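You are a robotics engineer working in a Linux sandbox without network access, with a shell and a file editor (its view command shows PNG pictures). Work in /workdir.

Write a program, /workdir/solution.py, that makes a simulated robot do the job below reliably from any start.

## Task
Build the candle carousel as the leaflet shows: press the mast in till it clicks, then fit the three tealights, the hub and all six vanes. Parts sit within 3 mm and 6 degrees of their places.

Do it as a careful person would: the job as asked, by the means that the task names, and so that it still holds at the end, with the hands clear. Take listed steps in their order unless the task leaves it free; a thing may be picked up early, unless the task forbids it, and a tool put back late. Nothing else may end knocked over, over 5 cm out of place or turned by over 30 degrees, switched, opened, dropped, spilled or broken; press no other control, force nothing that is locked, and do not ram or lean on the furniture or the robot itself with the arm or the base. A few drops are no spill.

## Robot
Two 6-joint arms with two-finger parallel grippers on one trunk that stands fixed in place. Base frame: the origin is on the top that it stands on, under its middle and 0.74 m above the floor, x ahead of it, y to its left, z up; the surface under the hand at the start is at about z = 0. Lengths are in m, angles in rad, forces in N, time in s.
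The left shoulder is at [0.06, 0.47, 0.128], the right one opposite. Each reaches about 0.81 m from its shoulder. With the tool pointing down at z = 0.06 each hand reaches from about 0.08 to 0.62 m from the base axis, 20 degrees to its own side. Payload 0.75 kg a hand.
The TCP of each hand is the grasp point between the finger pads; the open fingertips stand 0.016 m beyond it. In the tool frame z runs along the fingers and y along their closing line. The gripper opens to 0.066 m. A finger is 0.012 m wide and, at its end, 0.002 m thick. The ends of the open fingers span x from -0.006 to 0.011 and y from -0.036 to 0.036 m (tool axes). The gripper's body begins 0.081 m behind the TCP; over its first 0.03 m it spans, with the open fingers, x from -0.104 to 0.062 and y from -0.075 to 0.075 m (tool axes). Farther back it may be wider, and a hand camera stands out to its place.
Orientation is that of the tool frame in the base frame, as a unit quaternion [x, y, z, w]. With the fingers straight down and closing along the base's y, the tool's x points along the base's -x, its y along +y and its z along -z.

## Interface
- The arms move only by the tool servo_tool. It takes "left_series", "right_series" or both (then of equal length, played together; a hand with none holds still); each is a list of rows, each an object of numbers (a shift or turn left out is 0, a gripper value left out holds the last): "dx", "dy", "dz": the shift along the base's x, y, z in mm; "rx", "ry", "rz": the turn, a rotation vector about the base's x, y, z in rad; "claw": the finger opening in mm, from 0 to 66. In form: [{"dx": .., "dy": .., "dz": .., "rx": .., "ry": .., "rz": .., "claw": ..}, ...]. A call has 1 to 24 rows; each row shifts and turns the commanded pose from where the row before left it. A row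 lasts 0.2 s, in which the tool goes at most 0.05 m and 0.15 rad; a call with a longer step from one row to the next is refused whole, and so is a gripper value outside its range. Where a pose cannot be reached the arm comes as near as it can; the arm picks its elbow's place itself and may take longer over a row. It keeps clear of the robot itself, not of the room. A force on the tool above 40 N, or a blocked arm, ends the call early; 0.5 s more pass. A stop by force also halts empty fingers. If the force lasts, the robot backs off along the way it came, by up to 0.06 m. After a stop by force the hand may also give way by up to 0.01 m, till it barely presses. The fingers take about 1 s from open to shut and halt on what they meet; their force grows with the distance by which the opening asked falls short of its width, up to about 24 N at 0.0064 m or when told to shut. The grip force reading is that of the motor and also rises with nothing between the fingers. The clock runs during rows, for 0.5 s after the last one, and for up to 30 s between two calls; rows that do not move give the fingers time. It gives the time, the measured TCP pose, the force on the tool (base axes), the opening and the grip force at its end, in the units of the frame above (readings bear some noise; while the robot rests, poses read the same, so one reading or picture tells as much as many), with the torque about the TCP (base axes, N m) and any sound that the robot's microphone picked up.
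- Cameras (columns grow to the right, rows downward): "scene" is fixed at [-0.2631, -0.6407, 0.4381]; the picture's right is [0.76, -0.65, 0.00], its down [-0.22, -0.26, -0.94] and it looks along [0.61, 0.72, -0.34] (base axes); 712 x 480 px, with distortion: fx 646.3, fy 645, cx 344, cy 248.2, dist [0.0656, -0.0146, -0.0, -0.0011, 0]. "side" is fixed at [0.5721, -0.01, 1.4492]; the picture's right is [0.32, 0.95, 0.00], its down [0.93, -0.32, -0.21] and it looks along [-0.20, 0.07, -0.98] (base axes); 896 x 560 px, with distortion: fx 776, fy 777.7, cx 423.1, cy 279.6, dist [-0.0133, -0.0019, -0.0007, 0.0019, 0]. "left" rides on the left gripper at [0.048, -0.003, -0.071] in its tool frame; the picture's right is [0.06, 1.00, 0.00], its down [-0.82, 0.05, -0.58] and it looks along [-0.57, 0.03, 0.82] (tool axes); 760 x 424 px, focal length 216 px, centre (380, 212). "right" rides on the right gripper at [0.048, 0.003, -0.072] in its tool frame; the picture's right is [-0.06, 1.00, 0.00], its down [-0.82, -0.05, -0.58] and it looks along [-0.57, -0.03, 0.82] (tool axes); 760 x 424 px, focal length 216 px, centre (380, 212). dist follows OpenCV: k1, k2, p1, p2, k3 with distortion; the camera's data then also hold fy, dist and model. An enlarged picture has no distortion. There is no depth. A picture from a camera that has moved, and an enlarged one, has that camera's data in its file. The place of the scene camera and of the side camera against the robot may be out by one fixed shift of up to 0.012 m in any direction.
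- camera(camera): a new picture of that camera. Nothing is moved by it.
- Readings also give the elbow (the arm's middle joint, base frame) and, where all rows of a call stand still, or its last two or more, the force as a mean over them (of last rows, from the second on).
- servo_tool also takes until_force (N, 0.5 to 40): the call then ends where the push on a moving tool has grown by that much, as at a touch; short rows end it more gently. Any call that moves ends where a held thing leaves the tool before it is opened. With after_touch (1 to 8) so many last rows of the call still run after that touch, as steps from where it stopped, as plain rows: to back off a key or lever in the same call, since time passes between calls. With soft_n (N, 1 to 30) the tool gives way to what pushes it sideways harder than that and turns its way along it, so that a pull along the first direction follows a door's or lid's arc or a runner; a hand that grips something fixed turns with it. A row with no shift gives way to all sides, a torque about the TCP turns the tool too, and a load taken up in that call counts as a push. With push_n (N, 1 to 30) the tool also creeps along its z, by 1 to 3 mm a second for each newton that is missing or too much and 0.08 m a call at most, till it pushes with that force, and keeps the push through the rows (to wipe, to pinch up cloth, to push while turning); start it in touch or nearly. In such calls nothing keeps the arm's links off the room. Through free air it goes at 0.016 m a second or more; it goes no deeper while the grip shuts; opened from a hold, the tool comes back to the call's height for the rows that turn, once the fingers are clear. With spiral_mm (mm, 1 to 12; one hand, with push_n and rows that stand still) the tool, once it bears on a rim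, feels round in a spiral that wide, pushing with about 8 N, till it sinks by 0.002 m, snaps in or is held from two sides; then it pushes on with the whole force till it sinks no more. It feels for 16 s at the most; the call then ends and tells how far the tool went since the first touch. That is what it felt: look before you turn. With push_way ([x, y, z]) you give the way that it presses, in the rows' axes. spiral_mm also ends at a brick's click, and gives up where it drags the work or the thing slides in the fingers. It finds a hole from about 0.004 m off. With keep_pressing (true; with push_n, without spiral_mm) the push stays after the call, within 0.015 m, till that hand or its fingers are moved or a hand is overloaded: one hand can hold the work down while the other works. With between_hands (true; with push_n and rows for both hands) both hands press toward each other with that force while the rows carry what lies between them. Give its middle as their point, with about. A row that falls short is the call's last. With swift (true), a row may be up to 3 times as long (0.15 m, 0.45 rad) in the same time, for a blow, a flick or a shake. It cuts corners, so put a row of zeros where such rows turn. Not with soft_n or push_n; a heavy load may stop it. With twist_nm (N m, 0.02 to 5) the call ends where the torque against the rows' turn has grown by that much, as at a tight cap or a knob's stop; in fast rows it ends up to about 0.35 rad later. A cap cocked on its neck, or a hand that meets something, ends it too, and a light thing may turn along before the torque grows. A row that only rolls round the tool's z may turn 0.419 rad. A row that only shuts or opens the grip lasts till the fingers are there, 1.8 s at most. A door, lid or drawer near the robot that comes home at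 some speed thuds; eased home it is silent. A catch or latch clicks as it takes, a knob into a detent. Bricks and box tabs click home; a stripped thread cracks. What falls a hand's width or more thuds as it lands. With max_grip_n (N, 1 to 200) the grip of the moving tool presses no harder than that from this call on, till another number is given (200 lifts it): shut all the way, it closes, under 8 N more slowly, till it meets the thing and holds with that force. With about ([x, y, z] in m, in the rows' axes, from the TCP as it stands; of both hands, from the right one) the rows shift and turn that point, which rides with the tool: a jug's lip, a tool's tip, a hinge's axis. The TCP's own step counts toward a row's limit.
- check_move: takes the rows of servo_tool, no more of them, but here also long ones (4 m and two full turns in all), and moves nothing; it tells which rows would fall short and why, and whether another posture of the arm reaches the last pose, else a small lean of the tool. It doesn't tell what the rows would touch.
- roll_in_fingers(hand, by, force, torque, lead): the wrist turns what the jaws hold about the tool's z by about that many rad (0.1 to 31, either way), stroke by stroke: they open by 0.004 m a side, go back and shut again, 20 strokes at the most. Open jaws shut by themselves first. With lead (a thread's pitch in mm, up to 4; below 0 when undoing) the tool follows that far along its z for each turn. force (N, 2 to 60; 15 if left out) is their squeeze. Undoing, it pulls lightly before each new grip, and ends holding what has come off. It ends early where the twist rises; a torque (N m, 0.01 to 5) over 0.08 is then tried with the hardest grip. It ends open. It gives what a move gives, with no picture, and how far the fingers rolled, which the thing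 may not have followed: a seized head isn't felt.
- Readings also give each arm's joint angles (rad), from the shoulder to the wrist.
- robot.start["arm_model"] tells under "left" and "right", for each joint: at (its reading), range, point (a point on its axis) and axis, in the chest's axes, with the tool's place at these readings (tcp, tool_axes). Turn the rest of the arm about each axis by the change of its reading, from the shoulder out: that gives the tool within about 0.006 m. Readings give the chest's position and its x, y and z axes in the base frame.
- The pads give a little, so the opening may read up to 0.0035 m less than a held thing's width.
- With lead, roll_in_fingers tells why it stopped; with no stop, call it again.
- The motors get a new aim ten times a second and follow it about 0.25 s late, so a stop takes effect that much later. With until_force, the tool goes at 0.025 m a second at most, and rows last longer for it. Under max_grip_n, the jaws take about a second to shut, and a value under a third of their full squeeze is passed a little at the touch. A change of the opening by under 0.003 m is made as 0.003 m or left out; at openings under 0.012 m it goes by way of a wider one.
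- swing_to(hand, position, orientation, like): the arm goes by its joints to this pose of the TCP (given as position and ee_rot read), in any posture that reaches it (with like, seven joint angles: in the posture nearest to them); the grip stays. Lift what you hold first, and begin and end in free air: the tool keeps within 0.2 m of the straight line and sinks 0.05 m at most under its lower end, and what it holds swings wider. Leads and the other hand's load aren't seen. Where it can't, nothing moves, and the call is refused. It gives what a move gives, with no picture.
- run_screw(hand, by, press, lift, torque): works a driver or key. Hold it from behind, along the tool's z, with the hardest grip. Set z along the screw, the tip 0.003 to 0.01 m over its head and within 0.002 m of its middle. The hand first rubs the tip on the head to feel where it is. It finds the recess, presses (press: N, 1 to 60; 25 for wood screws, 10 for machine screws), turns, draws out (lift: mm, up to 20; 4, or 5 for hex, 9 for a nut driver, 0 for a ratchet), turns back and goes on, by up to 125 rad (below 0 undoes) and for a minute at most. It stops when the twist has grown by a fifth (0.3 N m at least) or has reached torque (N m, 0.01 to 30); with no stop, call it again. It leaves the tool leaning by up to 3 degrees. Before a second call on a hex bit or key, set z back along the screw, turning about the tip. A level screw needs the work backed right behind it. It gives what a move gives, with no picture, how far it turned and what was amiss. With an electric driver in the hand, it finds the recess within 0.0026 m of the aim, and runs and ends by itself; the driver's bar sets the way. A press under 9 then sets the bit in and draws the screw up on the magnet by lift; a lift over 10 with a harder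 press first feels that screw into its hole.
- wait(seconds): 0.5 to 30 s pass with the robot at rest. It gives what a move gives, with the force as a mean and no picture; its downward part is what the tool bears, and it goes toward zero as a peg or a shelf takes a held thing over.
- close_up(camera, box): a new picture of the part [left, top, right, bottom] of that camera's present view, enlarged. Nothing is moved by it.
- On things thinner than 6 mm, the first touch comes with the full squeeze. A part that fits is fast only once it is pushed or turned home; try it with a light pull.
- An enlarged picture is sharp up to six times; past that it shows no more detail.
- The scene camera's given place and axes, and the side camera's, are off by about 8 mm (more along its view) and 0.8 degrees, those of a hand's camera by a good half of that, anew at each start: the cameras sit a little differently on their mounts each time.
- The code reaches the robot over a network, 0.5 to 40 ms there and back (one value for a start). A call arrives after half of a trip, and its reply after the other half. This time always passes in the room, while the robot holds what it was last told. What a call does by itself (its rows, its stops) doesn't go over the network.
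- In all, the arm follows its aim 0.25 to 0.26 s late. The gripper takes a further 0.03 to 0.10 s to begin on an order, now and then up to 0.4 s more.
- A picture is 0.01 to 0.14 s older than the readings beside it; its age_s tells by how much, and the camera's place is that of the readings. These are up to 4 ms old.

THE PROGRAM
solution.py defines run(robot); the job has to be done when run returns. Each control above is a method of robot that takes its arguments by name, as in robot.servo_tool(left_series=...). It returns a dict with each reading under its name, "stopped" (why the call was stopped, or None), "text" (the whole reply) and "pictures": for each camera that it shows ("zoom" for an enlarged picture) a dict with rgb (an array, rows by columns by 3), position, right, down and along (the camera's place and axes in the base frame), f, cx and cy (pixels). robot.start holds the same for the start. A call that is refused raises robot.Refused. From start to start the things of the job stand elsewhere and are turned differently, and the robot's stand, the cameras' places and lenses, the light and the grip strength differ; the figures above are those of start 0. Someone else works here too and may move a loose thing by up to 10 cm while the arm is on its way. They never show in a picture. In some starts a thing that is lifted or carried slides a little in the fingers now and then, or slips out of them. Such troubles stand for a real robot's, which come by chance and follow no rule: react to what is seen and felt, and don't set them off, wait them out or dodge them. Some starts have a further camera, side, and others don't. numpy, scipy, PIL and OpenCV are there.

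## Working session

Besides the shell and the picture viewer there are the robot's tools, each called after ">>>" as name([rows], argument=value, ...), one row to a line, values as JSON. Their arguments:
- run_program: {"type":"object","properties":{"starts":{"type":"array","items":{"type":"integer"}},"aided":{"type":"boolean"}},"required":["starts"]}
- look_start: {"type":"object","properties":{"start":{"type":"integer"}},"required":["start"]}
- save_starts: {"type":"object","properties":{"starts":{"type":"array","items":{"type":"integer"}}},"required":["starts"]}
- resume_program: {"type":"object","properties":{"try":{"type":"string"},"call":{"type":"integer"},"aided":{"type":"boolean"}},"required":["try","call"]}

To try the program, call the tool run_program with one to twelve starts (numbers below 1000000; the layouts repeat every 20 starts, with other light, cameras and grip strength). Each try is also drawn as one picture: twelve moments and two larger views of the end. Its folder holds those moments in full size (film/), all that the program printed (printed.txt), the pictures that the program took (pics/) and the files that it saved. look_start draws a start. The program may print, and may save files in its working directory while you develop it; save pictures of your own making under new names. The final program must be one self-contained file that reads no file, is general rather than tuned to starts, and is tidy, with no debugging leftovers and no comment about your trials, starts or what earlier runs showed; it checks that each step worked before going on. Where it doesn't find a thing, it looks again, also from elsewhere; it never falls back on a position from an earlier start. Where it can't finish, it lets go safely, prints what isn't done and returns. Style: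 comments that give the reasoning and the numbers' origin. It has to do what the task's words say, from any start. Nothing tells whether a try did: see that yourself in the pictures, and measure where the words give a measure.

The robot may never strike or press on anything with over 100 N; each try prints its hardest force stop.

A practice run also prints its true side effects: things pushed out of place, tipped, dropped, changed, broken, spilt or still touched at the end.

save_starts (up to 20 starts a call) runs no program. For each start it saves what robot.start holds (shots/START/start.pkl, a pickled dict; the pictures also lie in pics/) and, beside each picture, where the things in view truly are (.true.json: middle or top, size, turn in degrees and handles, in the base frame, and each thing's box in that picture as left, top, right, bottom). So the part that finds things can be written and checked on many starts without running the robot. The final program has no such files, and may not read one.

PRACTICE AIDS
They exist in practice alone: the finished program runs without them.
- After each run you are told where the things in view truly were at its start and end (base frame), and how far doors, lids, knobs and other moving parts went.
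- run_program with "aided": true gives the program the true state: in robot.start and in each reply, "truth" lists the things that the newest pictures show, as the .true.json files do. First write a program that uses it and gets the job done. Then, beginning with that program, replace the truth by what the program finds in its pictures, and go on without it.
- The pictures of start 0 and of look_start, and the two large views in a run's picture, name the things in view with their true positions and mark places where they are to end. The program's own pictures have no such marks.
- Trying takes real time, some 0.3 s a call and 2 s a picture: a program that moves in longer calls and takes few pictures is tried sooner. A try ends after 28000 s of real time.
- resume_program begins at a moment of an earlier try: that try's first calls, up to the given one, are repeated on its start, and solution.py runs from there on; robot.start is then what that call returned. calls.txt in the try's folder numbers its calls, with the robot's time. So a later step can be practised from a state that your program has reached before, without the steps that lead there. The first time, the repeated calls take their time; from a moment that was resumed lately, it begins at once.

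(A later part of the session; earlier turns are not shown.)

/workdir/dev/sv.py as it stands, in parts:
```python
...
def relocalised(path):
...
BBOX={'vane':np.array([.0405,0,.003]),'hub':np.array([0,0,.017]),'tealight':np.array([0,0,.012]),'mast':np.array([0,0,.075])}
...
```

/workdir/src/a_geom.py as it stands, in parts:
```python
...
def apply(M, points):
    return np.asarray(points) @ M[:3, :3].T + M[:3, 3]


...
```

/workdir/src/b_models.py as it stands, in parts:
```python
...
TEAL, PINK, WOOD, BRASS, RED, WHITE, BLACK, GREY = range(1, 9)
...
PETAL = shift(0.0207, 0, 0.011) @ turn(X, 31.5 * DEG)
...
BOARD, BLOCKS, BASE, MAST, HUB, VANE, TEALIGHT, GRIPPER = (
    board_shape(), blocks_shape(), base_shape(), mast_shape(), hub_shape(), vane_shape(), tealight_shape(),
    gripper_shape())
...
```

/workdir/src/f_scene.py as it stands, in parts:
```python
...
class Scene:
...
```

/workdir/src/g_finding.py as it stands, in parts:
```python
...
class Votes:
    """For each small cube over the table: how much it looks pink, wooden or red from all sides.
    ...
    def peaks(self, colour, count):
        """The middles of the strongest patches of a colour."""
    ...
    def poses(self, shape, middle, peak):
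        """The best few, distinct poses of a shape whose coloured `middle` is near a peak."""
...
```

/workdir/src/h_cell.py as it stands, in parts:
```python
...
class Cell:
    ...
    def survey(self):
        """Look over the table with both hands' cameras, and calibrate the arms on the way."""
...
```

```bash
cd /workdir; cat src/d_kinematics.py src/e_arm.py
```

```text
# --------------------------------------------------------------------------
# The arms' geometry (reduced from robot.start["arm_model"]) and its errors
# --------------------------------------------------------------------------

SIDE = {"left": -1, "right": 1}
UPPER_ARM = np.array([0.06, 0, 0.3])
FOREARM, WRIST_TO_TCP = 0.3, 0.1997
# Waist, shoulder, elbow, forearm roll, wrist pitch, wrist roll. The waist could go on, but
# beyond 1.336 rad check_move says that the arm would meet the robot's body.
LOWEST = np.array([-1.336, -1.815, 0.035, -3.054, -1.832, -3.054])
HIGHEST = np.array([1.336, 1.221, 3.106, 3.054, 2.199, 3.054])
END_MARGIN = np.array([0.025, 0.07, 0.07, 0.07, 0.07, 0.07])    # left free for corrections
DOWN = np.diag([-1.0, 1.0, -1.0])


def about(axis, angles):
    """Stacked rotations about the y (1) or z (2) axis."""
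    R = np.zeros(np.shape(angles) + (3, 3))
    i, j = (axis + 1) % 3, (axis + 2) % 3
    R[..., axis, axis] = 1
    R[..., i, i] = R[..., j, j] = np.cos(angles)
    R[..., j, i] = np.sin(angles)
    R[..., i, j] = -R[..., j, i]
    return R


def links(base, q):
    """Poses of the upper arm, forearm, wrist link and tool, for one set of angles or a stack of them."""
    q = np.asarray(q, float)
    poses = np.zeros(q.shape[:-1] + (4, 4, 4))
    poses[..., 3, 3] = 1
    upper = about(2, q[..., 0]) @ about(1, q[..., 1])
    fore = upper @ about(1, q[..., 2]) @ about(2, q[..., 3])
    wrist = fore @ about(1, q[..., 4])
    for k, R in enumerate((upper, fore, wrist, wrist @ about(2, q[..., 5]))):
        poses[..., k, :3, :3] = R
    poses[..., 1, :3, 3] = upper @ UPPER_ARM
    poses[..., 2, :3, 3] = poses[..., 1, :3, 3] + FOREARM * fore[..., 2]
    poses[..., 3, :3, 3] = poses[..., 2, :3, 3] + WRIST_TO_TCP * wrist[..., 2]
    return base @ poses


def solve(base, poses, flip=1):
    """Joint angles (elbow up) for tool poses; NaN out of reach. `flip` is the sign of the wrist pitch."""
    poses = inverse(base) @ poses
    wrist = poses[..., :3, 3] - WRIST_TO_TCP * poses[..., :3, 2]
    upper, crank = np.linalg.norm(UPPER_ARM), math.atan2(UPPER_ARM[0], UPPER_ARM[2])
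    cosine = (stack_dot(wrist, wrist) - upper ** 2 - FOREARM ** 2) / (2 * upper * FOREARM)
    bend = np.arccos(np.where(np.abs(cosine) < 1, cosine, np.nan))
    waist = np.arctan2(wrist[..., 1], wrist[..., 0])
    lean = (np.arctan2(np.hypot(wrist[..., 0], wrist[..., 1]), wrist[..., 2])
            - np.arctan2(FOREARM * np.sin(bend), upper + FOREARM * cosine))
    W = np.swapaxes(about(2, waist) @ about(1, lean + bend), -1, -2) @ poses[..., :3, :3]
    return np.stack([waist, lean - crank, bend + crank, np.arctan2(flip * W[..., 1, 2], flip * W[..., 0, 2]),
                     flip * np.arccos(np.clip(W[..., 2, 2], -1, 1)),
                     np.arctan2(flip * W[..., 2, 1], -flip * W[..., 2, 0])], axis=-1)


class Calibration:
    """Where an arm truly is when its motors read given angles.

    The readings are off by degrees, but steadily so: a displaced shoulder, an
    offset in each joint and a displaced camera explain them to about half a
    millimetre. These 18 numbers are fitted to camera poses measured against
    the board, and to the fingers as their own camera sees them.
    """

    # Joint offsets; the shoulder's place and turn (wide where they also take up the first guess
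    # at the board's place); the camera's place and turn on the hand.
    SPREAD = np.r_[0.01, 0.02, 0.02, 0.05, 0.05, 0.05, 0.02, 0.02, 0.008, 0.01, 0.01, 0.05, [0.003] * 3, [0.02] * 3]

    def __init__(self, base, mount):
        self.nominal_base, self.nominal_mount = base, mount
        self.sightings = []     # (angles as read, camera pose, information)
        self.finger_sighting = None
        self.spread = np.diag(self.SPREAD ** 2)
        self.adopt(np.zeros(18))

    def adopt(self, errors):
        self.errors, self.offsets = errors, errors[:6]
        self.base, self.mount = moved(self.nominal_base, errors[6:12]), moved(self.nominal_mount, errors[12:])

    def tool(self, read_angles):
        return links(self.base, read_angles + self.offsets)[..., 3, :, :]

    def misfits(self, errors):
        self.adopt(errors)
        cameras = self.tool(np.array([s[0] for s in self.sightings]).reshape(-1, 6)) @ self.mount
        rows = [difference(s[1], camera) for s, camera in zip(self.sightings, cameras)]
        if self.finger_sighting:
            rows.append(difference(self.finger_sighting[0], self.mount))
        return np.array(rows)

    def refit(self):
        """Least squares in which a sighting counts the less, the worse it agrees with the others."""
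        floor = np.diag([0.35 * MM] * 3 + [0.06 * DEG] * 3) ** 2
        spreads = [np.linalg.inv(s[2] + np.eye(6)) + floor for s in self.sightings]
        if self.finger_sighting:
            spreads.append(np.linalg.inv(self.finger_sighting[1] + np.eye(6)) + floor / 4)
        information, errors = np.linalg.inv(spreads), self.errors
        for _ in range(2):
            misfit = self.misfits(errors)
            slope = np.stack([(self.misfits(errors + 1e-5 * e) - misfit) / 1e-5 for e in np.eye(18)], axis=-1)
            weights, weighted = np.ones(len(misfit)), information @ slope
            for _ in range(15):
                normal = np.einsum("n,nij,nik->jk", weights, slope, weighted) + np.diag(self.SPREAD ** -2)
                pull = np.einsum("n,nij,ni->j", weights, weighted, misfit) + errors / self.SPREAD ** 2
                step = -np.linalg.solve(normal, pull)
                left = misfit + slope @ step
                self.disagreement = np.einsum("ni,nij,nj->n", left, information, left) / 6
                weights = 1 / (1 + self.disagreement / 3)
            errors = errors + step
        self.spread = np.linalg.inv(normal)
        self.adopt(errors)
# --------------------------------------------------------------------------
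# Moving an arm exactly, although its joints are soft and stick
# --------------------------------------------------------------------------

class Trouble(Exception):
    """A step did not work out; the caller looks again and tries anew."""


ROW_SHIFT, ROW_TURN, ROWS_A_CALL = 0.045, 0.14, 24     # just under servo_tool's limits


def pose_from_reading(position, quaternion):
    q = unit(np.array(quaternion, float))
    return frame(rot(2 * math.atan2(np.linalg.norm(q[:3]), q[3]) * unit(q[:3])), position)


def camera_pose(picture):
    return orthonormal(frame(np.c_[picture["right"], picture["down"], picture["along"]], picture["position"]))


def joint_axes(base, q):
    """Directions of the six joint axes, a point on each, and the link poses."""
    upper, fore, wrist, tool = poses = links(base, q)
    axes = np.array([base[:3, 2], upper[:3, 1], upper[:3, 1], fore[:3, 2], wrist[:3, 1], tool[:3, 2]])
    return axes, poses[[0, 0, 1, 2, 2, 2], :3, 3], poses


def gravity_torques(q):
    """Rough torques of the links' weight (N m); the masses are guesses that only scale the sag."""
    axes, points, poses = joint_axes(np.eye(4), q)
    torques = np.zeros(6)
    for joints, mass, at in ((2, 0.8, 0.66 * points[2]), (3, 0.7, (points[2] + points[3]) / 2),
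                             (6, 0.9, apply(poses[3], [-0.01, 0, -0.11]))):
        torques[:joints] += 9.81 * mass * stack_dot(np.cross(Z, at - points), axes)[:joints]
    return torques


class Lag:
    """How far each joint stays behind its command: a sag, plus a dead band on the side it came from.

    Both are followed by a small Kalman filter per joint; the starting values
    were measured with slow steps to and fro.
    """

    SAG = np.array([0, -2.8, -2.5, -12, -8, -8]) * 1e-3      # rad per N m

    def __init__(self):
        self.state = np.c_[np.zeros(6), np.array([2, 10.5, 7, 2.5, 3, 2]) * 1e-3]
        self.spread = np.array([np.diag([0.004 ** 2, 0.001 ** 2])] * 6)

    @property
    def band(self):
        return self.state[:, 1]

    def sag(self, q):
        return self.SAG * gravity_torques(q) + self.state[:, 0]

    def learn(self, q, lag, direction, distance):
        """`direction` is +-1 for joints that have just slid slowly, else 0."""
        self.spread[:, 0, 0] += 0.0003 ** 2 + (0.003 * min(distance, 1.0)) ** 2
        surprise = lag - self.sag(q) - direction * self.band
        for j in range(6):
            if direction[j]:
                h = np.array([1, direction[j]])
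                gain = self.spread[j] @ h / (h @ self.spread[j] @ h + 0.002 ** 2)
                self.state[j] += gain * surprise[j]
                self.spread[j] -= np.outer(gain, h @ self.spread[j])
            else:
                self.state[j, 0] += surprise[j] - np.clip(surprise[j], -self.band[j] - 0.004, self.band[j] + 0.004)
        self.state[:, 1] = np.clip(self.band, 0.001, 0.025)


class Arm:
    """One arm. `q` and `pose` are true (calibrated) values; `command` is in the motors' own terms."""

    def __init__(self, robot, side):
        self.robot, self.side = robot, side
        start = robot.start
        self.shoulder = frame(np.array(start["chest axes"]).T, start["chest position"]) @ shift(0.06, -0.47 * SIDE[side])
        self.shoulder = orthonormal(self.shoulder)
        self.other = None
        self.held = self.grip = None    # the thing in the fingers, and its pose in the tool frame
        self.casts = []
        self.lag = Lag()
        self.note(start)
        self.calibration = Calibration(self.shoulder, inverse(self.read_pose) @ camera_pose(start["pictures"][side]))
        self.command = None

    def note(self, reply):
        self.reply = reply
        self.read_pose = pose_from_reading(reply[self.side + "_position"], reply[self.side + "_ee_rot"])
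        self.opening = reply[self.side + "_opening"]
        s = SIDE[self.side]
        coarse = np.array(reply[self.side + "_joint angles"])[[0, 1, 3, 4, 5, 6]] * [s, 1, 1, s, 1, s]
        # The pose reads finer than the joints, but near a straight wrist it doesn't tell the two rolls apart.
        fine = solve(self.shoulder, self.read_pose, np.sign(coarse[4]) or 1)
        self.read_angles = fine if np.all(np.abs(fine - coarse) < 0.03) else coarse

    @property
    def q(self):
        return self.read_angles + self.calibration.offsets

    @property
    def pose(self):
        return self.calibration.tool(self.read_angles)

    def tool(self, q):
        return links(self.calibration.base, q)[..., 3, :, :]

    def angles(self, poses, flip=None):
        """True joint angles for true tool poses; NaN where out of reach or too near a joint's end."""
        q = solve(self.calibration.base, poses, flip or np.sign(self.q[4]) or 1)
        read = q - self.calibration.offsets
        usable = np.all((read > LOWEST + END_MARGIN) & (read < HIGHEST - END_MARGIN), axis=-1)
        # A nearly straight elbow or wrist turns small corrections into wide swings.
        usable &= (read[..., 2] > 0.48) & (np.abs(read[..., 4]) > 0.25)
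        return np.where(usable[..., None], q, np.nan)

    def call(self, method, **arguments):
        reply = method(**arguments)
        for arm in (self, self.other):
            arm.note(reply)
            if arm.held:
                arm.held.pose = arm.pose @ arm.grip
        return reply

    def anchor(self):
        """Make the command known exactly: rows are relative to it, but no reading tells it."""
        self.command = self.read_angles + self.lag.sag(self.q)
        pose = links(self.shoulder, self.command)[3]
        half = rot_vector(pose[:3, :3]) / 2
        quaternion = np.r_[math.sin(np.linalg.norm(half)) * unit(half), math.cos(np.linalg.norm(half))]
        self.call(self.robot.swing_to, hand=self.side, position=pose[:3, 3].tolist(), orientation=quaternion.tolist())

    def send(self, commands, opening=None, **options):
        """One row for each set of commanded angles. Tells whether all of them ran."""
        poses = links(self.shoulder, np.vstack([self.command, commands]))[:, 3]
        rows = []
        for a, b in zip(poses, poses[1:]):
            step = difference(a, b)
            count = 1 + int(max(np.linalg.norm(step[:3]) / 0.0495, np.linalg.norm(step[3:]) / 0.149))
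            values = (step * [1e3, 1e3, 1e3, 1, 1, 1] / count).tolist()
            rows += [dict(zip(("dx", "dy", "dz", "rx", "ry", "rz"), values)) for _ in range(count)]
        if opening is not None:
            rows[0]["claw"] = min(66.0, max(0.0, opening / MM))
        for first in range(0, len(rows), ROWS_A_CALL):
            series = {self.side + "_series": rows[first:first + ROWS_A_CALL]}
            reply = self.call(self.robot.servo_tool, **series, **options)
            if reply["stopped"] or "as far as the arm can" in reply["text"]:
                log("cut short", [t for t in reply["text"].split("\n") if "row" in t], reply["stopped"])
                self.anchor()
                return False
        self.command = commands[-1]
        return True

    def rows_between(self, a, b, speed):
        """Angles from a to b, evenly spaced so that no row is too long."""
        poses = self.tool(np.linspace(a, b, 13))
        steps = np.array([apart(p, n) for p, n in zip(poses, poses[1:])])
        count = max(12 * (steps / [ROW_SHIFT, ROW_TURN]).max() / speed, np.abs(b - a).max() / 0.3)
        return np.linspace(a, b, max(1, math.ceil(count)) + 1)[1:]

    def follow(self, path, opening=None, learn=True, rest=1, **options):
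        """Go through closely spaced true angles, leading each joint by its lag; then rest for some rows."""
        before, command = self.q, self.command
        direction, commands = np.zeros(6), []
        for q, move in zip(path, np.diff(np.vstack([before, path]), axis=0)):
            direction = np.where(np.abs(move) > 1e-4, np.sign(move), direction)
            lead = self.lag.sag(q) + direction * self.lag.band
            command = np.where(direction != 0, q - self.calibration.offsets + lead, command)
            commands.append(command)
        finished = self.send(np.array(commands + [command] * rest), opening, **options)
        gone = self.q - before
        if finished and learn:
            self.lag.learn(self.q, command - self.read_angles, direction * (np.abs(gone) > 0.002), np.linalg.norm(gone))
        return finished

    def line(self, goal, step):
        """True angles along a straight line of the tool, `step` (m) apart."""
        start = self.pose
        d = difference(start, goal)
        count = math.ceil(max(np.linalg.norm(d[:3]) / step, np.linalg.norm(d[3:]) / min(8 * step, 0.11), 1))
        poses = np.array([moved(start, d * k / count) for k in range(1, count + 1)])
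        path = solve(self.calibration.base, poses, np.sign(self.q[4]) or 1)
        read = path - self.calibration.offsets
        if not (np.all((read > LOWEST + END_MARGIN / 3) & (read < HIGHEST - END_MARGIN / 3))
                and np.abs(np.diff(np.vstack([self.q, path]), axis=0)).max() < 0.5):
            raise Trouble("a short straight move is out of reach")
        return path

    def spare_big_joints(self, path, point):
        """Leave out joint moves that are too small to be made, and let the wrist make up for them.

        A joint slips by 3 to 5 mrad at the least. At the waist that is 2 mm,
        at the wrist under 1 mm, for a lean that doesn't matter.
        """
        now = self.q
        stay = np.abs(path - now).max(0) < [0.006, 0.004, 0.004, 0, 0, 0.008]
        path = np.where(stay, now, path), path[-1]
        goal, (axes, points, poses) = self.tool(path[1]), joint_axes(self.calibration.base, path[0][-1])
        at = apply(poses[3], point)
        weights = 1 / np.array([0.3 * MM, 0.3 * MM, 1 * MM, 0.015, 0.015, 0.015])
        slope = np.c_[np.cross(axes, at - points), axes].T * weights[:, None] * ~stay
        miss = np.r_[apply(goal, point) - at, difference(poses[3], goal)[3:]] * weights
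        change = np.linalg.solve(slope.T @ slope + np.eye(6) / 0.03 ** 2, slope.T @ miss)
        path = path[0] + np.linspace(0, 1, len(path[0]) + 1)[1:, None] * change
        return np.where(np.abs(path - now).max(0) < 0.0015, now, path)

    def go(self, goal, step=0.012, within=None, point=TIP, **options):
        """Move straight to a pose; with `within` (m), correct till `point` of the tool is that near."""
        finished = self.follow(self.spare_big_joints(self.line(goal, step), point), **options)
        for _ in range(4 if within else 0):
            if not finished or self.miss(goal, point) < within:
                break
            finished = self.follow(self.spare_big_joints(self.line(goal, step), point))
        return finished

    def miss(self, goal, point=TIP):
        """How far a point of the tool is from where it should be; height counts half."""
        return np.linalg.norm((apply(self.pose, point) - apply(goal, point)) * [1, 1, 0.5])
```

```bash
cd /workdir; cat src/f_scene.py src/h_cell.py; for f in dev/build.py dev/xlib.py dev/x_survey.py dev/dv2.py dev/sv.py dev/t32.py dev/t33.py dev/dv.py; do echo "#### $f"; cat $f; done
```

```text
# --------------------------------------------------------------------------
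# What stands where, how near an arm comes to it, and routes around it
# --------------------------------------------------------------------------

ROUTE_MARGIN = 0.016
ROWS_PER_RAD = np.array([11, 11, 10, 7, 7, 7])      # roughly, from the row limits and each joint's lever
# Balls (link, x, y, z, radius in mm) that cover an arm; those of the fingers move with the opening.
ARM_BALLS = ([(0, 0, 0, 200, 40), (0, 30, 0, 290, 50), (1, 0, 0, 0, 55), (2, 0, 0, 0, 45)]
             + [(1, 0, 0, z, 42) for z in (60, 120, 180, 240)]
             + [(3, 0, 0, -160, 45), (3, -4, 0, -125, 42), (3, 51, 0, -86, 20), (3, -80, 0, -111, 38)]
             + [(3, x, y, -94, 27) for x in (-22, 14) for y in (-58, -20, 20, 58)])
FINGER_BALLS = [(3, 2, 10, 7), (2, 5, 0, 9), (1, 9, -13, 13), (0, 13, -30, 19), (-12, 18, -54, 18), (14, 18, -54, 18),
                (1, 19, -72, 22)]


def arm_balls(arm, q, opening=None):
    """Centres and radii of the balls around an arm and what it holds, for stacked angles."""
    half = (arm.opening if opening is None else opening) / 2 / MM
    balls = ARM_BALLS + [(3, x, side * (y + half), z, r) for x, y, z, r in FINGER_BALLS for side in (1, -1)]
    if arm.held:
        balls = balls + [(3, *point, 4) for point in apply(arm.grip, arm.held.shape.outposts()) / MM]
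    balls = np.array(balls, float)
    poses = links(arm.calibration.base, q)[..., balls[:, 0].astype(int), :3, :]
    return (poses @ np.c_[balls[:, 1:4] * MM, np.ones(len(balls))][..., None])[..., 0], balls[:, 4] * MM


def leaflet_gap(points):
    """Distance from the leaflet, which leans away by 30 degrees behind the board, wherever along it it stands."""
    x, y, z = np.moveaxis(points, -1, 0)
    return np.maximum(np.maximum((0.165 - x) * 0.87 + z * 0.49, z - 0.27), np.abs(y) - 0.27)


class Scene:
    def __init__(self, arms):
        self.arms = arms
        self.board = Thing("board", BOARD, np.eye(4))
        self.blocks = Thing("blocks", BLOCKS, np.eye(4))
        self.base = Thing("base", BASE, shift(-0.01, 0, BOARD_TOP))
        self.mast = Thing("mast", MAST, shift(STAND[0] * MM, STAND[1] * MM, 0.013))
        self.parts = [self.mast]
        self._cloud = None, None

    @property
    def fixed(self):
        return [self.board, self.blocks, self.base]

    @property
    def things(self):
        return self.fixed + self.parts

    def standing(self):
        """The small things that are in nobody's hand."""
        return [self.blocks] + [p for p in self.parts if all(p is not arm.held for arm in self.arms)]

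    def floor_gap(self, points):
        """Distance from the table, the board and the base."""
        z = points[..., 2]
        board = np.maximum((np.abs(points[..., :2]) - BOARD_HALF).max(-1), z - BOARD_TOP)
        base = np.maximum(np.linalg.norm(points[..., :2] - self.base.pose[:2, 3], axis=-1) - BASE_RADIUS * MM,
                          z - BOARD_TOP - BASE_HEIGHT * MM)
        return np.minimum(np.minimum(z, board), base)

    def room_gap(self, points):
        """Distance from all big things: also the leaflet, the walls, the robot's trunk and the arms' feet."""
        walls = (TABLE_HALF[1] + 0.005 - np.abs(points[..., 1]), TABLE_HALF[0] - points[..., 0])
        gap = np.min([self.floor_gap(points), leaflet_gap(points), *walls], axis=0)
        feet = [arm.calibration.base[:2, 3] for arm in self.arms]
        posts = [(foot, radius, top) for foot in feet for radius, top in ((0.112, 0.025), (0.08, 0.17))]
        for centre, radius, top in posts + [(sum(feet) / 2 - [0.06, 0], 0.055, 1.0)]:
            away = np.linalg.norm(points[..., :2] - centre, axis=-1) - radius
            gap = np.minimum(gap, np.maximum(away, points[..., 2] - top))
        return gap

    def cloud(self):
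        standing = self.standing()
        key = b"".join(t.pose.tobytes() for t in standing)
        if key != self._cloud[0]:
            self._cloud = key, cKDTree(np.vstack([apply(t.pose, t.shape.skin(4)[0]) for t in standing]))
        return self._cloud[1]

    def arm_gap(self, arm, q, opening=None, other=True):
        """How near the whole arm comes to anything, for stacked angles; coarse and on the safe side."""
        centres, radii = arm_balls(arm, q, opening)
        gaps = np.minimum(self.room_gap(centres), 0.1)
        low = centres[..., 2] - radii < 0.24
        gaps[low] = np.minimum(gaps[low], self.cloud().query(centres[low], distance_upper_bound=0.08)[0] - 1 * MM)
        gaps = (gaps - radii).min(-1)
        # Folded tighter than this, the hand would come near its own upper arm.
        gaps = np.minimum(gaps, 0.2 * (2.95 - q[..., 2] - 0.5 * np.maximum(0, q[..., 4] - 1.2)) + ROUTE_MARGIN)
        if other:
            gaps = np.minimum(gaps, ball_gap(centres, radii, *arm_balls(arm.other, arm.other.q)))
        return gaps

    def hand_gap(self, tool, opening, things):
        """How near a hand comes to the room and to some things; good to about a millimetre."""
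        fingers = fingers_shape(round(opening / MM))
        corners = apply(tool, np.vstack([fingers.corners, GRIPPER.corners]))
        gap = min(self.room_gap(corners).min(), self.floor_gap(apply(tool, fingers.skin(9)[0])).min(), 0.03)
        back = inverse(tool)
        for thing in things:
            if gap < 0:
                break
            gap = min(gap, gap_to_hand(back @ thing.pose, thing.shape, fingers, gap))
        return gap

    def route(self, arm, goal, opening=None, other=True):
        """Way points from where the arm is to the goal's angles: the shortest way through a lazy road map."""
        ends = np.array([arm.q, goal])
        end_balls = arm_balls(arm, ends, opening)[0]
        end_gaps = self.arm_gap(arm, ends, opening, other)

        def free(q):
            # Near its ends a route may be as tight as they are, but it has to get clear soon.
            away = np.linalg.norm(arm_balls(arm, q, opening)[0][:, None] - end_balls, axis=-1).max(-1)
            needed = np.minimum(ROUTE_MARGIN, (end_gaps - 1.5 * MM + 0.15 * away).min(-1))
            return self.arm_gap(arm, q, opening, other) >= needed

        def passable(a, b):
            return free(np.linspace(a, b, 3 + int(4 * np.linalg.norm((b - a) * ROWS_PER_RAD)))).all()

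        if passable(*ends):
            return [goal]
        rng = np.random.default_rng(0)
        poses = arm.tool(ends)
        lifted = [shift(z=up) @ pose @ shift(z=-back) for pose in poses
                  for up, back in ((0.03, 0), (0.07, 0), (0.13, 0), (0, 0.04), (0.06, 0.05))]
        strewn = (ends[0] + rng.uniform(-0.1, 1.1, (90, 1)) * (ends[1] - ends[0])
                  + rng.normal([0, -0.25, -0.1, 0, 0.1, 0], [0.25, 0.25, 0.25, 0.2, 0.25, 0.2], (90, 6)))
        nodes = np.vstack([arm.angles(np.array(lifted)), arm.angles(arm.tool(strewn))])
        nodes = nodes[~np.isnan(nodes).any(1)]
        nodes = np.vstack([ends, nodes[free(nodes)]])
        lengths = np.linalg.norm((nodes[:, None] - nodes) * ROWS_PER_RAD, axis=-1) + 3
        queue, came_from = [(0, 0, 0, 0)], {}
        for _ in range(700):
            if not queue:
                break
            _, cost, node, parent = heapq.heappop(queue)
            if node in came_from or (node and not passable(nodes[parent], nodes[node])):
                continue
            came_from[node] = parent
            if node == 1:
                way = [1]
                while came_from[way[0]]:
                    way.insert(0, came_from[way[0]])
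                return list(nodes[way])
            for after in set(range(len(nodes))) - set(came_from):
                total = cost + lengths[node, after]
                heapq.heappush(queue, (total + 1.5 * (lengths[after, 1] - 3), total, after, node))
        return None


def ball_gap(centres, radii, other_centres, other_radii):
    square = (stack_dot(centres, centres)[..., None] + stack_dot(other_centres, other_centres)[..., None, :]
              - 2 * centres @ np.swapaxes(other_centres, -1, -2))
    return (np.sqrt(np.maximum(square, 0)) - radii[:, None] - other_radii).min((-1, -2))


def gap_to_hand(pose, shape, fingers, enough):
    """Distance of a shape (posed in the tool frame) from the hand; `enough` if it is farther than that."""
    middle = np.array([-0.02, 0, -0.07])
    if np.linalg.norm(apply(pose, shape.centre) - middle) > shape.radius + 0.13 + enough:
        return enough
    points = apply(pose, np.vstack([shape.skin(3)[0], shape.corners]))
    gap = enough
    for hand in (fingers, GRIPPER):
        near = points[np.all((points > hand.corners.min(0) - gap) & (points < hand.corners.max(0) + gap), axis=1)]
        if len(near):
            gap = min(gap, hand.distance(near).min())
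    tips = fingers.corners[fingers.corners[:, 2] > 0]
    return min(gap, shape.distance(apply(inverse(pose), tips)).min())
# --------------------------------------------------------------------------
# Both arms in the scene: travelling, looking, and the opening survey
# --------------------------------------------------------------------------

# Tool poses for the right arm in the robot's frame (mirrored for the left): x, y, z (m), then its
# turn about the vertical and its leans about its own y and x (degrees). They were chosen so that
# every place in reach is seen from several sides, and every joint swings far enough to tell its
# offset from the others'. All keep the arm above the mast, and clear of the leaflet and the wall.
SURVEY = [(0.26, -0.20, 0.30, -10, -5, -5), (0.15, -0.11, 0.25, 20, -5, -20), (0.15, -0.09, 0.23, -30, 20, -25),
          (0.42, -0.33, 0.25, -135, 35, 30), (0.18, -0.37, 0.22, -40, 10, -27), (0.22, -0.43, 0.18, 35, 0, -25),
          (0.37, -0.06, 0.23, 165, 35, -5), (0.44, -0.38, 0.23, 170, -5, 0)]
PARKED = (0.28, -0.42, 0.28, 0, 0, 0)


def board_agreement(view, poses, pixels, teal):
    """For stacked camera poses: how well teal pixels fall on the bare board, and the others off it."""
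    rays = np.c_[(pixels - view.middle) / view.f, np.ones(len(pixels))] @ np.swapaxes(poses[:, :3, :3], 1, 2)
    eyes = poses[:, None, :3, 3]
    slope = rays[..., :2] / np.maximum(-rays[..., 2:], 0.05)
    on_board = -(np.abs(eyes[..., :2] + slope * (eyes[..., 2:] - BOARD_TOP)) - BOARD_HALF).max(-1)
    off_base = np.linalg.norm(eyes[..., :2] + slope * (eyes[..., 2:] - 0.02) - [-0.01, 0], axis=-1) - 0.088
    return np.clip(np.minimum(on_board, off_base) / 0.006, -1, 1) @ teal / len(pixels)


def search_camera(view, spread):
    """A rough camera pose from the board's outline alone, by a narrowing random search."""
    rng = np.random.default_rng(0)
    pixels = rng.integers(0, view.size, (2500, 2))
    pixels = pixels[view.mask(BLACK)[pixels[:, 1], pixels[:, 0]] < 100][:1200]
    teal = view.mask(TEAL)[pixels[:, 1], pixels[:, 0]] / 127.5 - 1
    steps = rng.normal(size=(600, 6)) * spread
    for _ in range(9):
        poses = np.array([moved(view.pose, step) for step in steps])
        score = board_agreement(view, poses, pixels, teal) - 0.001 * ((steps / spread) ** 2).sum(1)
        best = steps[np.argsort(-score)[:25]]
        steps = np.vstack([best[:5], rng.multivariate_normal(best.mean(0), 1.5 * np.cov(best.T), 200)])
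    return moved(view.pose, best[0])


class Cell:
    def __init__(self, robot):
        self.robot = robot
        self.arms = self.left, self.right = Arm(robot, "left"), Arm(robot, "right")
        self.left.other, self.right.other = self.right, self.left
        self.scene = Scene(self.arms)
        self.views = []

    def posture(self, arm, x, y, z, spin, lean_y, lean_x):
        s = SIDE[arm.side]
        R = rot(s * spin * DEG * Z) @ DOWN @ rot(np.array([s * lean_x, lean_y, 0]) * DEG)
        return arm.angles(arm.calibration.base @ inverse(arm.shoulder) @ frame(R, (x, s * y, z)))

    def travel(self, arm, goal, opening=None):
        """Take the arm to these angles by a clear route; the other arm makes way if it must."""
        widest = max(arm.opening, opening or 0)
        way = self.scene.route(arm, goal, widest)
        if way is None and self.scene.route(arm, goal, widest, other=False):
            self.park(arm.other, make_way=False)
            way = self.scene.route(arm, goal, widest)
        if way is None:
            raise Trouble("no clear route")
        self.drive(arm, way, opening)

    def drive(self, arm, way, opening=None):
        path = []
        for a, b in zip([arm.q] + way, way):
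            # Each stretch eases out, so that the lagging arm cuts no corner and comes to rest evenly.
            rows = np.vstack([a, arm.rows_between(a, b, 1.0)])
            path += list(rows[1:-1]) + [b + 0.3 * (rows[-2] - b), b]
        if not arm.follow(np.array(path), opening):
            raise Trouble("the arm was stopped on its way")

    def park(self, arm, make_way=True):
        goal = self.posture(arm, *PARKED)
        if np.abs(goal - arm.q).max() > 0.05:
            if make_way:
                return self.travel(arm, goal)
            way = self.scene.route(arm, goal)
            if way is None:
                raise Trouble("the arms are in each other's way")
            self.drive(arm, way)

    def look(self, arm, at=None, radius=0.0):
        """A picture from the hand's camera; given a ball (m), an enlarged one of just that."""
        pose = arm.pose @ arm.calibration.mount
        if at is None:
            picture = self.robot.camera(camera=arm.side)["pictures"][arm.side]
            arm.casts += filter(None, [colour_cast(picture["rgb"])])
        else:
            whole = self.robot.start["pictures"][arm.side]
            size = np.array(whole["rgb"].shape[1::-1])
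            x, y, depth = apply(inverse(pose), at)
            depth = max(depth, 0.02)
            # Enlarged pictures gain detail up to six times.
            half = size / 2 * np.clip(2 * whole["f"] * radius / depth / size[1], 1 / 6, 1)
            middle = np.clip(whole["f"] * np.array([x, y]) / depth + [whole["cx"], whole["cy"]], half, size - half)
            box_px = np.r_[middle - half, middle + half].round().astype(int).tolist()
            picture = self.robot.close_up(camera=arm.side, box=box_px)["pictures"]["zoom"]
        view = View(picture, pose, np.median(arm.casts or [(0, 0)], axis=0))
        view.arm, view.read_angles = arm, arm.read_angles
        view.blockers = [Thing("fingers", fingers_shape(round(a.opening / MM)), a.pose) for a in self.arms]
        view.blockers.append(Thing("gripper", GRIPPER, arm.other.pose))
        return view

    def localise(self, view, roughly):
        """Fit the camera to the board and what is fixed on it. Gives the fit."""
        fixed, things = self.scene.fixed, self.scene.things
        expected, tool = view.pose, view.blockers[self.arms.index(view.arm)]
        movers = [view, tool]
        if roughly:
            motion = search_camera(view, np.array([0.02, 0.02, 0.008, 0.06, 0.06, 0.06])) @ inverse(view.pose)
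            view.pose, tool.pose = motion @ view.pose, motion @ tool.pose
            fit_edges([(view, t) for t in fixed[::2]], movers, things, (20, 12, 8), prior(0.02, 0.1), expected)
        return fit_edges([(view, t) for t in fixed], movers, things, (8, 5, 3, 2, 2, 1), prior(0.02, 0.1), expected)

    def calibrate_with(self, view):
        calibration = view.arm.calibration
        expected = view.pose
        fit = self.localise(view, len(calibration.sightings) < 3)
        if fit.share < 0.5 and len(calibration.sightings) >= 3:
            self.repose(view)
            fit = self.localise(view, True)
        log(view.arm.side, "share %.2f" % fit.share, fit.count, np.array(apart(expected, view.pose)) / [MM, DEG])
        if fit.share >= 0.45 and fit.count > 100:
            calibration.sightings.append((view.read_angles, view.pose, fit.information))
            calibration.refit()

    def repose(self, view):
        """Put a view where the present calibration says it was."""
        tool = view.arm.calibration.tool(view.read_angles)
        view.pose = tool @ view.arm.calibration.mount
        view.blockers[self.arms.index(view.arm)].pose = tool

    def find_board(self, views):
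        """Move the world's origin from the robot to the board's middle, as the first pictures show it."""
        guesses = []
        for view in views:
            seen_from = view.pose
            view.pose = shift(-0.35) @ seen_from      # only the middle of the search: the board is within reach
            guesses.append(search_camera(view, np.array([0.08, 0.1, 0.008, 0.06, 0.06, 0.1]))[:2, 3] - seen_from[:2, 3])
        log("board", guesses)
        for arm in self.arms:
            arm.calibration.nominal_base = shift(*np.mean(guesses, axis=0)) @ arm.shoulder
            arm.calibration.adopt(arm.calibration.errors)

    def sight_fingers(self, arm, views):
        """The board can't tell how the camera is turned about the tool's axis; the fingers in its picture do."""
        fingers = Thing("fingers", fingers_shape(round(arm.opening / MM)), np.eye(4))
        for view in views:
            view.pose, view.blockers, view.kept = arm.calibration.mount, [], view.blockers
        fit = fit_edges([(view, fingers) for view in views], views, [], (4, 3, 2, 1, 0.5), prior(0.002, 0.02))
        log("fingers", fit.share, difference(arm.calibration.mount, views[0].pose) * 1e3, np.array(fit.doubt()) * 1e3)
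        if fit.share > 0.4:
            arm.calibration.finger_sighting = views[0].pose, fit.information / len(views)
            arm.calibration.refit()
        for view in views:
            view.blockers = view.kept

    def survey(self):
        """Look over the table with both hands' cameras, and calibrate the arms on the way."""
        for arm in self.arms:
            arm.anchor()
            # Until the board is found, stay above the tallest thing on it, the mast.
            arm.go(frame(arm.pose[:3, :3], np.maximum(arm.pose[:3, 3], [0, -1, 0.24])), 0.04, opening=WIDE_OPEN)
            self.drive(arm, [self.posture(arm, *SURVEY[0])])
            self.views.append(self.look(arm))
        self.find_board(self.views)
        for view in self.views:
            self.repose(view)
            self.calibrate_with(view)
        for arm in self.arms:
            for posture in SURVEY[1:]:
                goal = self.posture(arm, *posture)
                if not np.isnan(goal).any() and self.scene.arm_gap(arm, goal[None], other=False)[0] > ROUTE_MARGIN:
                    self.travel(arm, goal)
                    self.views.append(self.look(arm))
                    self.calibrate_with(self.views[-1])
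            self.sight_fingers(arm, [view for view in self.views if view.arm is arm][:4])
        for view in self.views:
            self.repose(view)
#### dev/build.py
"""python3 dev/build.py [driver.py]  -> solution.py = src modules (+ xlib + dev driver); no driver = final (log lines stripped)"""
import sys,glob,os,re
os.chdir('/workdir')
parts=[open(f).read().rstrip('\n') for f in sorted(glob.glob('src/*.py'))]
if len(sys.argv)>1:parts+=[open(f).read().rstrip('\n') for f in ['dev/xlib.py']+sys.argv[1:]]
s='\n\n\n'.join(parts)+'\n'
if len(sys.argv)==1:s=re.sub(r'(?m)^ *(log|keep)\(.*\n','',s)
open('solution.py','w').write(s)
import py_compile;py_compile.compile('solution.py',doraise=True,cfile='/tmp/x.pyc');print('built',len(open('solution.py').readlines()),'lines')
#### dev/xlib.py
import sys,time,pickle,traceback; sys.path.insert(0,'/workdir/dev')
from wd import *
np.set_printoptions(precision=2,suppress=True,linewidth=170)
def dump_view(v):
    return dict(rgb=cv2.imencode('.png',v.rgb)[1],f=v.f,cx=v.middle[0]+.5,cy=v.middle[1]+.5,pose=v.pose,cast=v.cast,side=v.arm.side,read=v.read_angles,
      blockers=[(b.name,round(abs(b.shape.corners[:,1]).min()*2000),b.pose) for b in v.blockers])
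def dump_cal(c):
    return {a.side:(a.calibration.nominal_base,a.calibration.nominal_mount,a.calibration.errors) for a in c.arms}
_logf=None
def log(*a):
    global _logf
    if _logf is None:_logf=open('log.txt','w')
    print(*a,file=_logf,flush=True)
#### dev/x_survey.py
def run(robot):
    watchdog(900);t0=time.time();c0=time.process_time();c=Cell(robot)
    try:
        c.survey()
        for a in c.arms:log(a.calibration.errors*1e3,a.calibration.disagreement)
        log('real',time.time()-t0,'cpu',time.process_time()-c0,'clock',c.left.reply['clock'],'views',len(c.views))
    except Exception as e: log(traceback.format_exc());print('EXC',repr(e))
    finally: pickle.dump(dict(views=[dump_view(v) for v in c.views],cal=dump_cal(c)),open('survey.pkl','wb'))
#### dev/dv2.py
"""load all src modules (or up to a letter) into the caller's namespace"""
import sys,glob,pickle,time,json
sys.path.insert(0,'/workdir/dev')
from dv import *
for f in sorted(glob.glob('/workdir/src/*.py')):exec(compile(open(f).read(),f,'exec'),globals())
G=globals()
def save(ims,cols=2,w=760,labels=None,name='a'): sheet(ims,f'/workdir/v/{name}.png',cols,w,labels)
def log(*a): print(*a)
def keep(*a,**k): pass
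#### dev/sv.py
exec(open('/workdir/dev/dv2.py').read())
class Dummy: pass
def undump(d):
    v=View(dict(rgb=cv2.imdecode(d['rgb'],1),f=d['f'],cx=d['cx'],cy=d['cy']),d['pose'],d['cast'])
    v.blockers=[Thing(n,fingers_shape(o) if n=='fingers' else GRIPPER,p) for n,o,p in d['blockers']];v.side=d['side'];v.read_angles=d['read'];return v
def load_survey(path):
    D=pickle.load(open(path,'rb'));return [undump(d) for d in D['views']],D
def truth(k):
    T={}
    for f in glob.glob(f'/workdir/shots/{k%20}/pics/*.true.json'):
        for t in json.load(open(f))['things']:T[(t['name'],tuple(t['centre']))]=t
    T=list(T.values());b=[t for t in T if 'board' in t['name']][0]['centre']
    for t in T:t['w']=np.array(t['centre'])-[b[0],b[1],0]
    return T
def relocalised(path):
    V,D=load_survey(path);cache=path+'.loc';sc=Scene([])
    import os
    if os.path.exists(cache):
        for v,(p,b) in zip(V,pickle.load(open(cache,'rb'))):v.pose=p;v.blockers[0 if v.side=='left' else 1].pose=b
        return V,D
    out=[]
    for v in V:
        tool=v.blockers[0 if v.side=='left' else 1]
        fit_edges([(v,t) for t in sc.fixed],[v,tool],sc.things,(5,3,2,1),prior(.0015,.005));out.append((v.pose,tool.pose))
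    pickle.dump(out,open(cache,'wb'));return V,D
BBOX={'vane':np.array([.0405,0,.003]),'hub':np.array([0,0,.017]),'tealight':np.array([0,0,.012]),'mast':np.array([0,0,.075])}
def compare(found,k,verbose=True):
    T=truth(k);out=[]
    for t in T:
        n=[x for x in ('vane','hub','tealight') if x in t['name']]
        if not n:continue
        F=[f for f in found if f.name==n[0]];d=[np.linalg.norm(apply(f.pose,BBOX[f.name])-t['w']) for f in F]
        if not F or min(d)>.02:out.append((n[0],t['w'],None));continue
        f=F[int(np.argmin(d))];dy=(yaw(f.pose)/DEG-t['yaw']+180)%360-180
        if n[0]=='hub':dy=(dy+30)%60-30
        out.append((n[0],t['w'],np.r_[(apply(f.pose,BBOX[f.name])-t['w'])/MM,dy,tilt(f.pose)/DEG-t['tilt']]))
    return out
def crops(V,at,things,n=4,half=.07,size=300,scene=None):
    t=Thing('x',VANE,shift(*at)@shift(-.04));out=[]
    for v in best_views(V,t,[],n):
        px,d=v.project(np.array(at));r=half*v.f/d;k=size/(2*r)
        w=View(dict(rgb=cv2.warpAffine(v.rgb,np.array([[k,0,size/2-k*px[0]],[0,k,size/2-k*px[1]]]),(size,size),flags=cv2.INTER_CUBIC),f=v.f*k,cx=size/2+k*(v.middle[0]-px[0])+.5,cy=size/2+k*(v.middle[1]-px[1])+.5),v.pose,v.cast);w.blockers=v.blockers
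        out.append(overlay(G,w,things,scene))
    return out+[np.zeros((size,size,3),np.uint8)]*(n-len(out))
#### dev/t32.py
exec(open('/workdir/dev/sv.py').read())
np.set_printoptions(precision=1)
def log(*a):pass
import collections;E=collections.defaultdict(list)
for path in sys.argv[1:]:
    k=int(path.split('start')[1].split('/')[0])
    V,D=relocalised(path);sc=Scene([]);t0=time.time()
    F=find_parts(V,sc,dict(vane=6,tealight=3,hub=1),[sc.mast]);print(k,len(F),'%.1f s'%(time.time()-t0))
    pickle.dump([(f.name,f.pose) for f in F],open(path+'.found','wb'))
    for n,w,e in compare(F,k):
        if e is None or np.abs(e[:3]).max()>2.5 or np.abs(e[3:]).max()>5:print('   ',n,w*1e3,e)
        else:E[n].append(e)
for n in E:print(n,len(E[n]),np.mean(E[n],0),np.std(E[n],0))
#### dev/t33.py
exec(open('/workdir/dev/sv.py').read())
ims=[]
for k,at in ((36,[-102,-278,29]),(38,[-206,-194,10]),(25,[-219,-219,11]),(30,[118,194,19])):
    path=f'/workdir/runs/014_start{k}/survey.pkl';V,D=relocalised(path);sc=Scene([]);print(k)
    F=find_parts(V,sc,dict(vane=6),[sc.mast]);ims+=crops(V,np.array(at)*MM,F,5)
save(ims,5,300)
#### dev/dv.py
"""dev helpers: load src modules in one namespace, draw overlays"""
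import sys,glob,pickle,time
sys.path.insert(0,'/workdir/dev')
from ld import *
from sheet import sheet
def load(ns,names):
    for n in names:
        f=glob.glob(f'/workdir/src/{n}_*.py')[0];exec(compile(open(f).read(),f,'exec'),ns)
np.set_printoptions(precision=3,suppress=True,linewidth=180)
def campose(p):
    M=np.eye(4);M[:3,:3]=np.c_[p['right'],p['down'],p['along']];u,_,vt=np.linalg.svd(M[:3,:3]);M[:3,:3]=u@vt;M[:3,3]=p['position'];return M
def overlay(ns,view,things,scene=None,k=1,col=(255,255,0)):
    im=cv2.resize(view.rgb,None,fx=k,fy=k,interpolation=cv2.INTER_CUBIC) if k!=1 else view.rgb.copy()
    for t in things:
        P,px,n,d,i,o=ns['visible_edges'](view,t,[s for s in (scene or things) if s is not t],3000)
        for (u,v),oo in zip(px,o):
            cv2.circle(im,(int(((u+.5)*k-.5)*16),int(((v+.5)*k-.5)*16)),9,col if oo else (0,255,0),-1,cv2.LINE_AA,4)
    return im
def rectify(view,M,x0,x1,y0,y1,res):
    """plane z=0 of frame M, mm; picture right=+x, up=+y"""
    xs=np.arange(x0,x1,res);ys=np.arange(y1,y0,-res);G=np.stack(np.meshgrid(xs,ys),-1)*1e-3
    P=G@M[:3,:2].T+M[:3,3];px,d=view.project(P);px=px.astype(np.float32);px[d<0]=-9
    return cv2.remap(view.rgb,px[...,0],px[...,1],cv2.INTER_CUBIC)
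def grid(im,x0,y1,res,step,lab=2):
    im=im.copy();H,W=im.shape[:2];o=im.copy()
    for x in np.arange(np.ceil(x0/step)*step,x0+W*res,step):
        u=int(round((x-x0)/res));cv2.line(o,(u,0),(u,H),(0,0,255),1)
        if round(x/step)%lab==0:cv2.putText(im,f'{x:g}',(u+1,10),0,.36,(255,255,0),1);cv2.putText(o,f'{x:g}',(u+1,10),0,.36,(255,255,0),1)
    for y in np.arange(np.floor(y1/step)*step,y1-H*res,-step):
        v=int(round((y1-y)/res));cv2.line(o,(0,v),(W,v),(0,0,255),1)
        if round(y/step)%lab==0:cv2.putText(im,f'{y:g}',(1,v-1),0,.36,(255,255,0),1);cv2.putText(o,f'{y:g}',(1,v-1),0,.36,(255,255,0),1)
    return cv2.addWeighted(im,.7,o,.3,0)
```

```bash
cd /workdir; cat > dev/t34.py <<'E'
exec(open('/workdir/dev/sv.py').read())
np.set_printoptions(precision=2)
for k,at in ((36,[-102,-278,29]),(38,[-206,-194,10]),(25,[-219,-219,11]),(30,[118,194,19])):
    path=f'/workdir/runs/014_start{k}/survey.pkl';V,D=relocalised(path);sc=Scene([]);print(k,at)
    vo=Votes(V,sc,[sc.mast]);mid=apply(PETAL,[0.035,0,0])
    for p in vo.peaks(PINK,14):
        po,s=vo.poses(VANE,mid,p);print('  ',p*1e3,'%.2f'%s,apply(po[0],BBOX['vane'])*1e3, '<<<' if np.linalg.norm(p[:2]*1e3-at[:2])<35 else '')
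E
timeout 300 python3 dev/t34.py
```

```text
36 [-102, -278, 29]
   [  87.5  -262.5    26.47] 0.63 [ 103.19 -274.66   17.91] 
   [  85.   -130.     25.24] 0.61 [  92.64 -150.11   18.68] 
   [  12.5  -132.5    24.59] 0.63 [  24.48 -147.57   17.64] 
   [-120.   -265.     37.17] 0.56 [-102.28 -278.21   28.58] <<<
   [ -75.   -177.5    23.21] 0.63 [ -89.64 -181.19   15.99] 
   [ -32.5  -420.     14.45] 0.64 [ -34.75 -403.33   12.54] 
   [-100.   -285.     31.52] 0.53 [-101.05 -278.84   28.51] <<<
   [ 190.   -202.5    27.83] 0.32 [ 203.8  -207.74   42.01] 
   [  15.   -160.     22.26] 0.57 [  25.61 -150.44   19.42] 
   [  87.5  -157.5    21.99] 0.60 [  92.13 -151.     18.78] 
   [ 187.5  -242.5    28.01] 0.28 [ 202.09 -229.25   40.28] 
   [ -47.5  -175.     15.82] 0.46 [ -84.57 -178.54   18.69] 
   [   0.   -107.5    24.85] 0.53 [  24.85 -145.75   19.36] 
   [ 100.   -287.5    18.49] 0.46 [ 101.39 -278.98   25.8 ] 
38 [-206, -194, 10]
   [ 107.5  -312.5    25.27] 0.68 [ 113.05 -334.02   17.37] 
   [  10.  -350.    23.5] 0.66 [   7.54 -369.1    12.02] 
   [-152.5  -102.5    24.14] 0.65 [-165.59 -105.9     9.48] 
   [120.   -55.    23.57] 0.66 [117.29 -73.29  18.84] 
   [  67.5  -222.5    21.62] 0.66 [  58.65 -207.25   19.54] 
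   [-220.   -190.     15.14] 0.58 [-205.36 -193.2     9.68] <<<
   [ 105.   -340.     21.16] 0.65 [ 112.33 -334.64   16.  ] 
   [-127.5  -115.     18.25] 0.55 [-164.38 -103.85   12.17] 
   [ 185.   -105.     27.15] 0.38 [ 194.83 -108.45   44.05] 
   [ 185.   -147.5    27.21] 0.41 [ 196.68 -130.51   45.02] 
   [  -2.5 -375.    18.3] 0.61 [   6.12 -369.     12.81] 
   [  22.5  -325.     19.16] 0.45 [   8.08 -360.3    23.76] 
   [107.5 -80.   22.2] 0.49 [116.06 -77.58  22.8 ] 
   [132.5  -30.    20.32] 0.46 [116.25 -67.89  24.02] 
25 [-219, -219, 11]
   [  90.   -300.     22.43] 0.63 [  80.2  -309.19   14.62] 
   [ -35.   -165.     24.64] 0.56 [ -13.1  -171.26   20.36] 
   [-217.5    25.     15.12] 0.58 [-198.14   20.12   13.65] 
   [-207.5 -200.    10.4] 0.49 [-214.64 -220.25   15.54] <<<
   [ -47.5  -410.     13.78] 0.56 [ -29.5  -395.85   12.9 ] 
   [ 100.   -170.     21.97] 0.55 [ 106.55 -154.93   19.13] 
   [ 117.5  -295.     16.22] 0.53 [  83.36 -308.03   13.7 ] 
   [ 197.5 -120.    27.8] 0.21 [ 220.44 -129.88   28.89] 
   [ 197.5  -160.     28.54] 0.12 [ 213.71 -149.2    37.72] 
   [-212.5  -227.5     8.11] 0.45 [-220.7  -218.14   -3.96] <<<
   [ -12.5  -182.5    18.92] 0.56 [ -13.03 -171.12   20.72] 
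   [-192.5    12.5    16.03] 0.57 [-197.65   20.29   14.32] 
   [-205.   -172.5    20.21] 0.29 [-215.96 -207.95    6.23] 
   [-242.5    37.5    10.22] 0.55 [-199.41   20.54   11.78] 
30 [118, 194, 19]
   [  80.   -307.5    25.55] 0.62 [  78.83 -325.52   18.29] 
   [ -27.5  -270.     29.08] 0.60 [ -30.65 -256.87   21.72] 
   [115.   212.5   27.01] 0.55 [120.02 195.07  20.05] <<<
   [  85.   -220.     21.74] 0.64 [  73.47 -212.4    14.97] 
   [ -75.   -112.5    24.58] 0.61 [ -88.1  -114.18   18.81] 
   [ -82.5  -400.     22.84] 0.62 [ -81.96 -377.32   19.28] 
   [ -25.   -297.5    27.77] 0.46 [ -27.93 -259.92   27.83] 
   [ 185.   -105.     27.36] 0.37 [ 208.54 -119.68   37.59] 
   [ 182.5  -147.5    28.05] 0.34 [ 194.48 -131.2    40.94] 
   [120.   240.    21.94] 0.41 [117.13 201.88  25.13] 
   [  92.5  -282.5    22.75] 0.45 [  78.16 -321.85   25.99] 
   [ -47.5 -117.5   21.9] 0.39 [ -82.03 -103.89   20.95] 
   [  97.5  -245.     15.18] 0.52 [  81.15 -205.26   20.55] 
   [  67.5 -332.5   21. ] 0.61 [  79.81 -325.71   20.3 ] 
```

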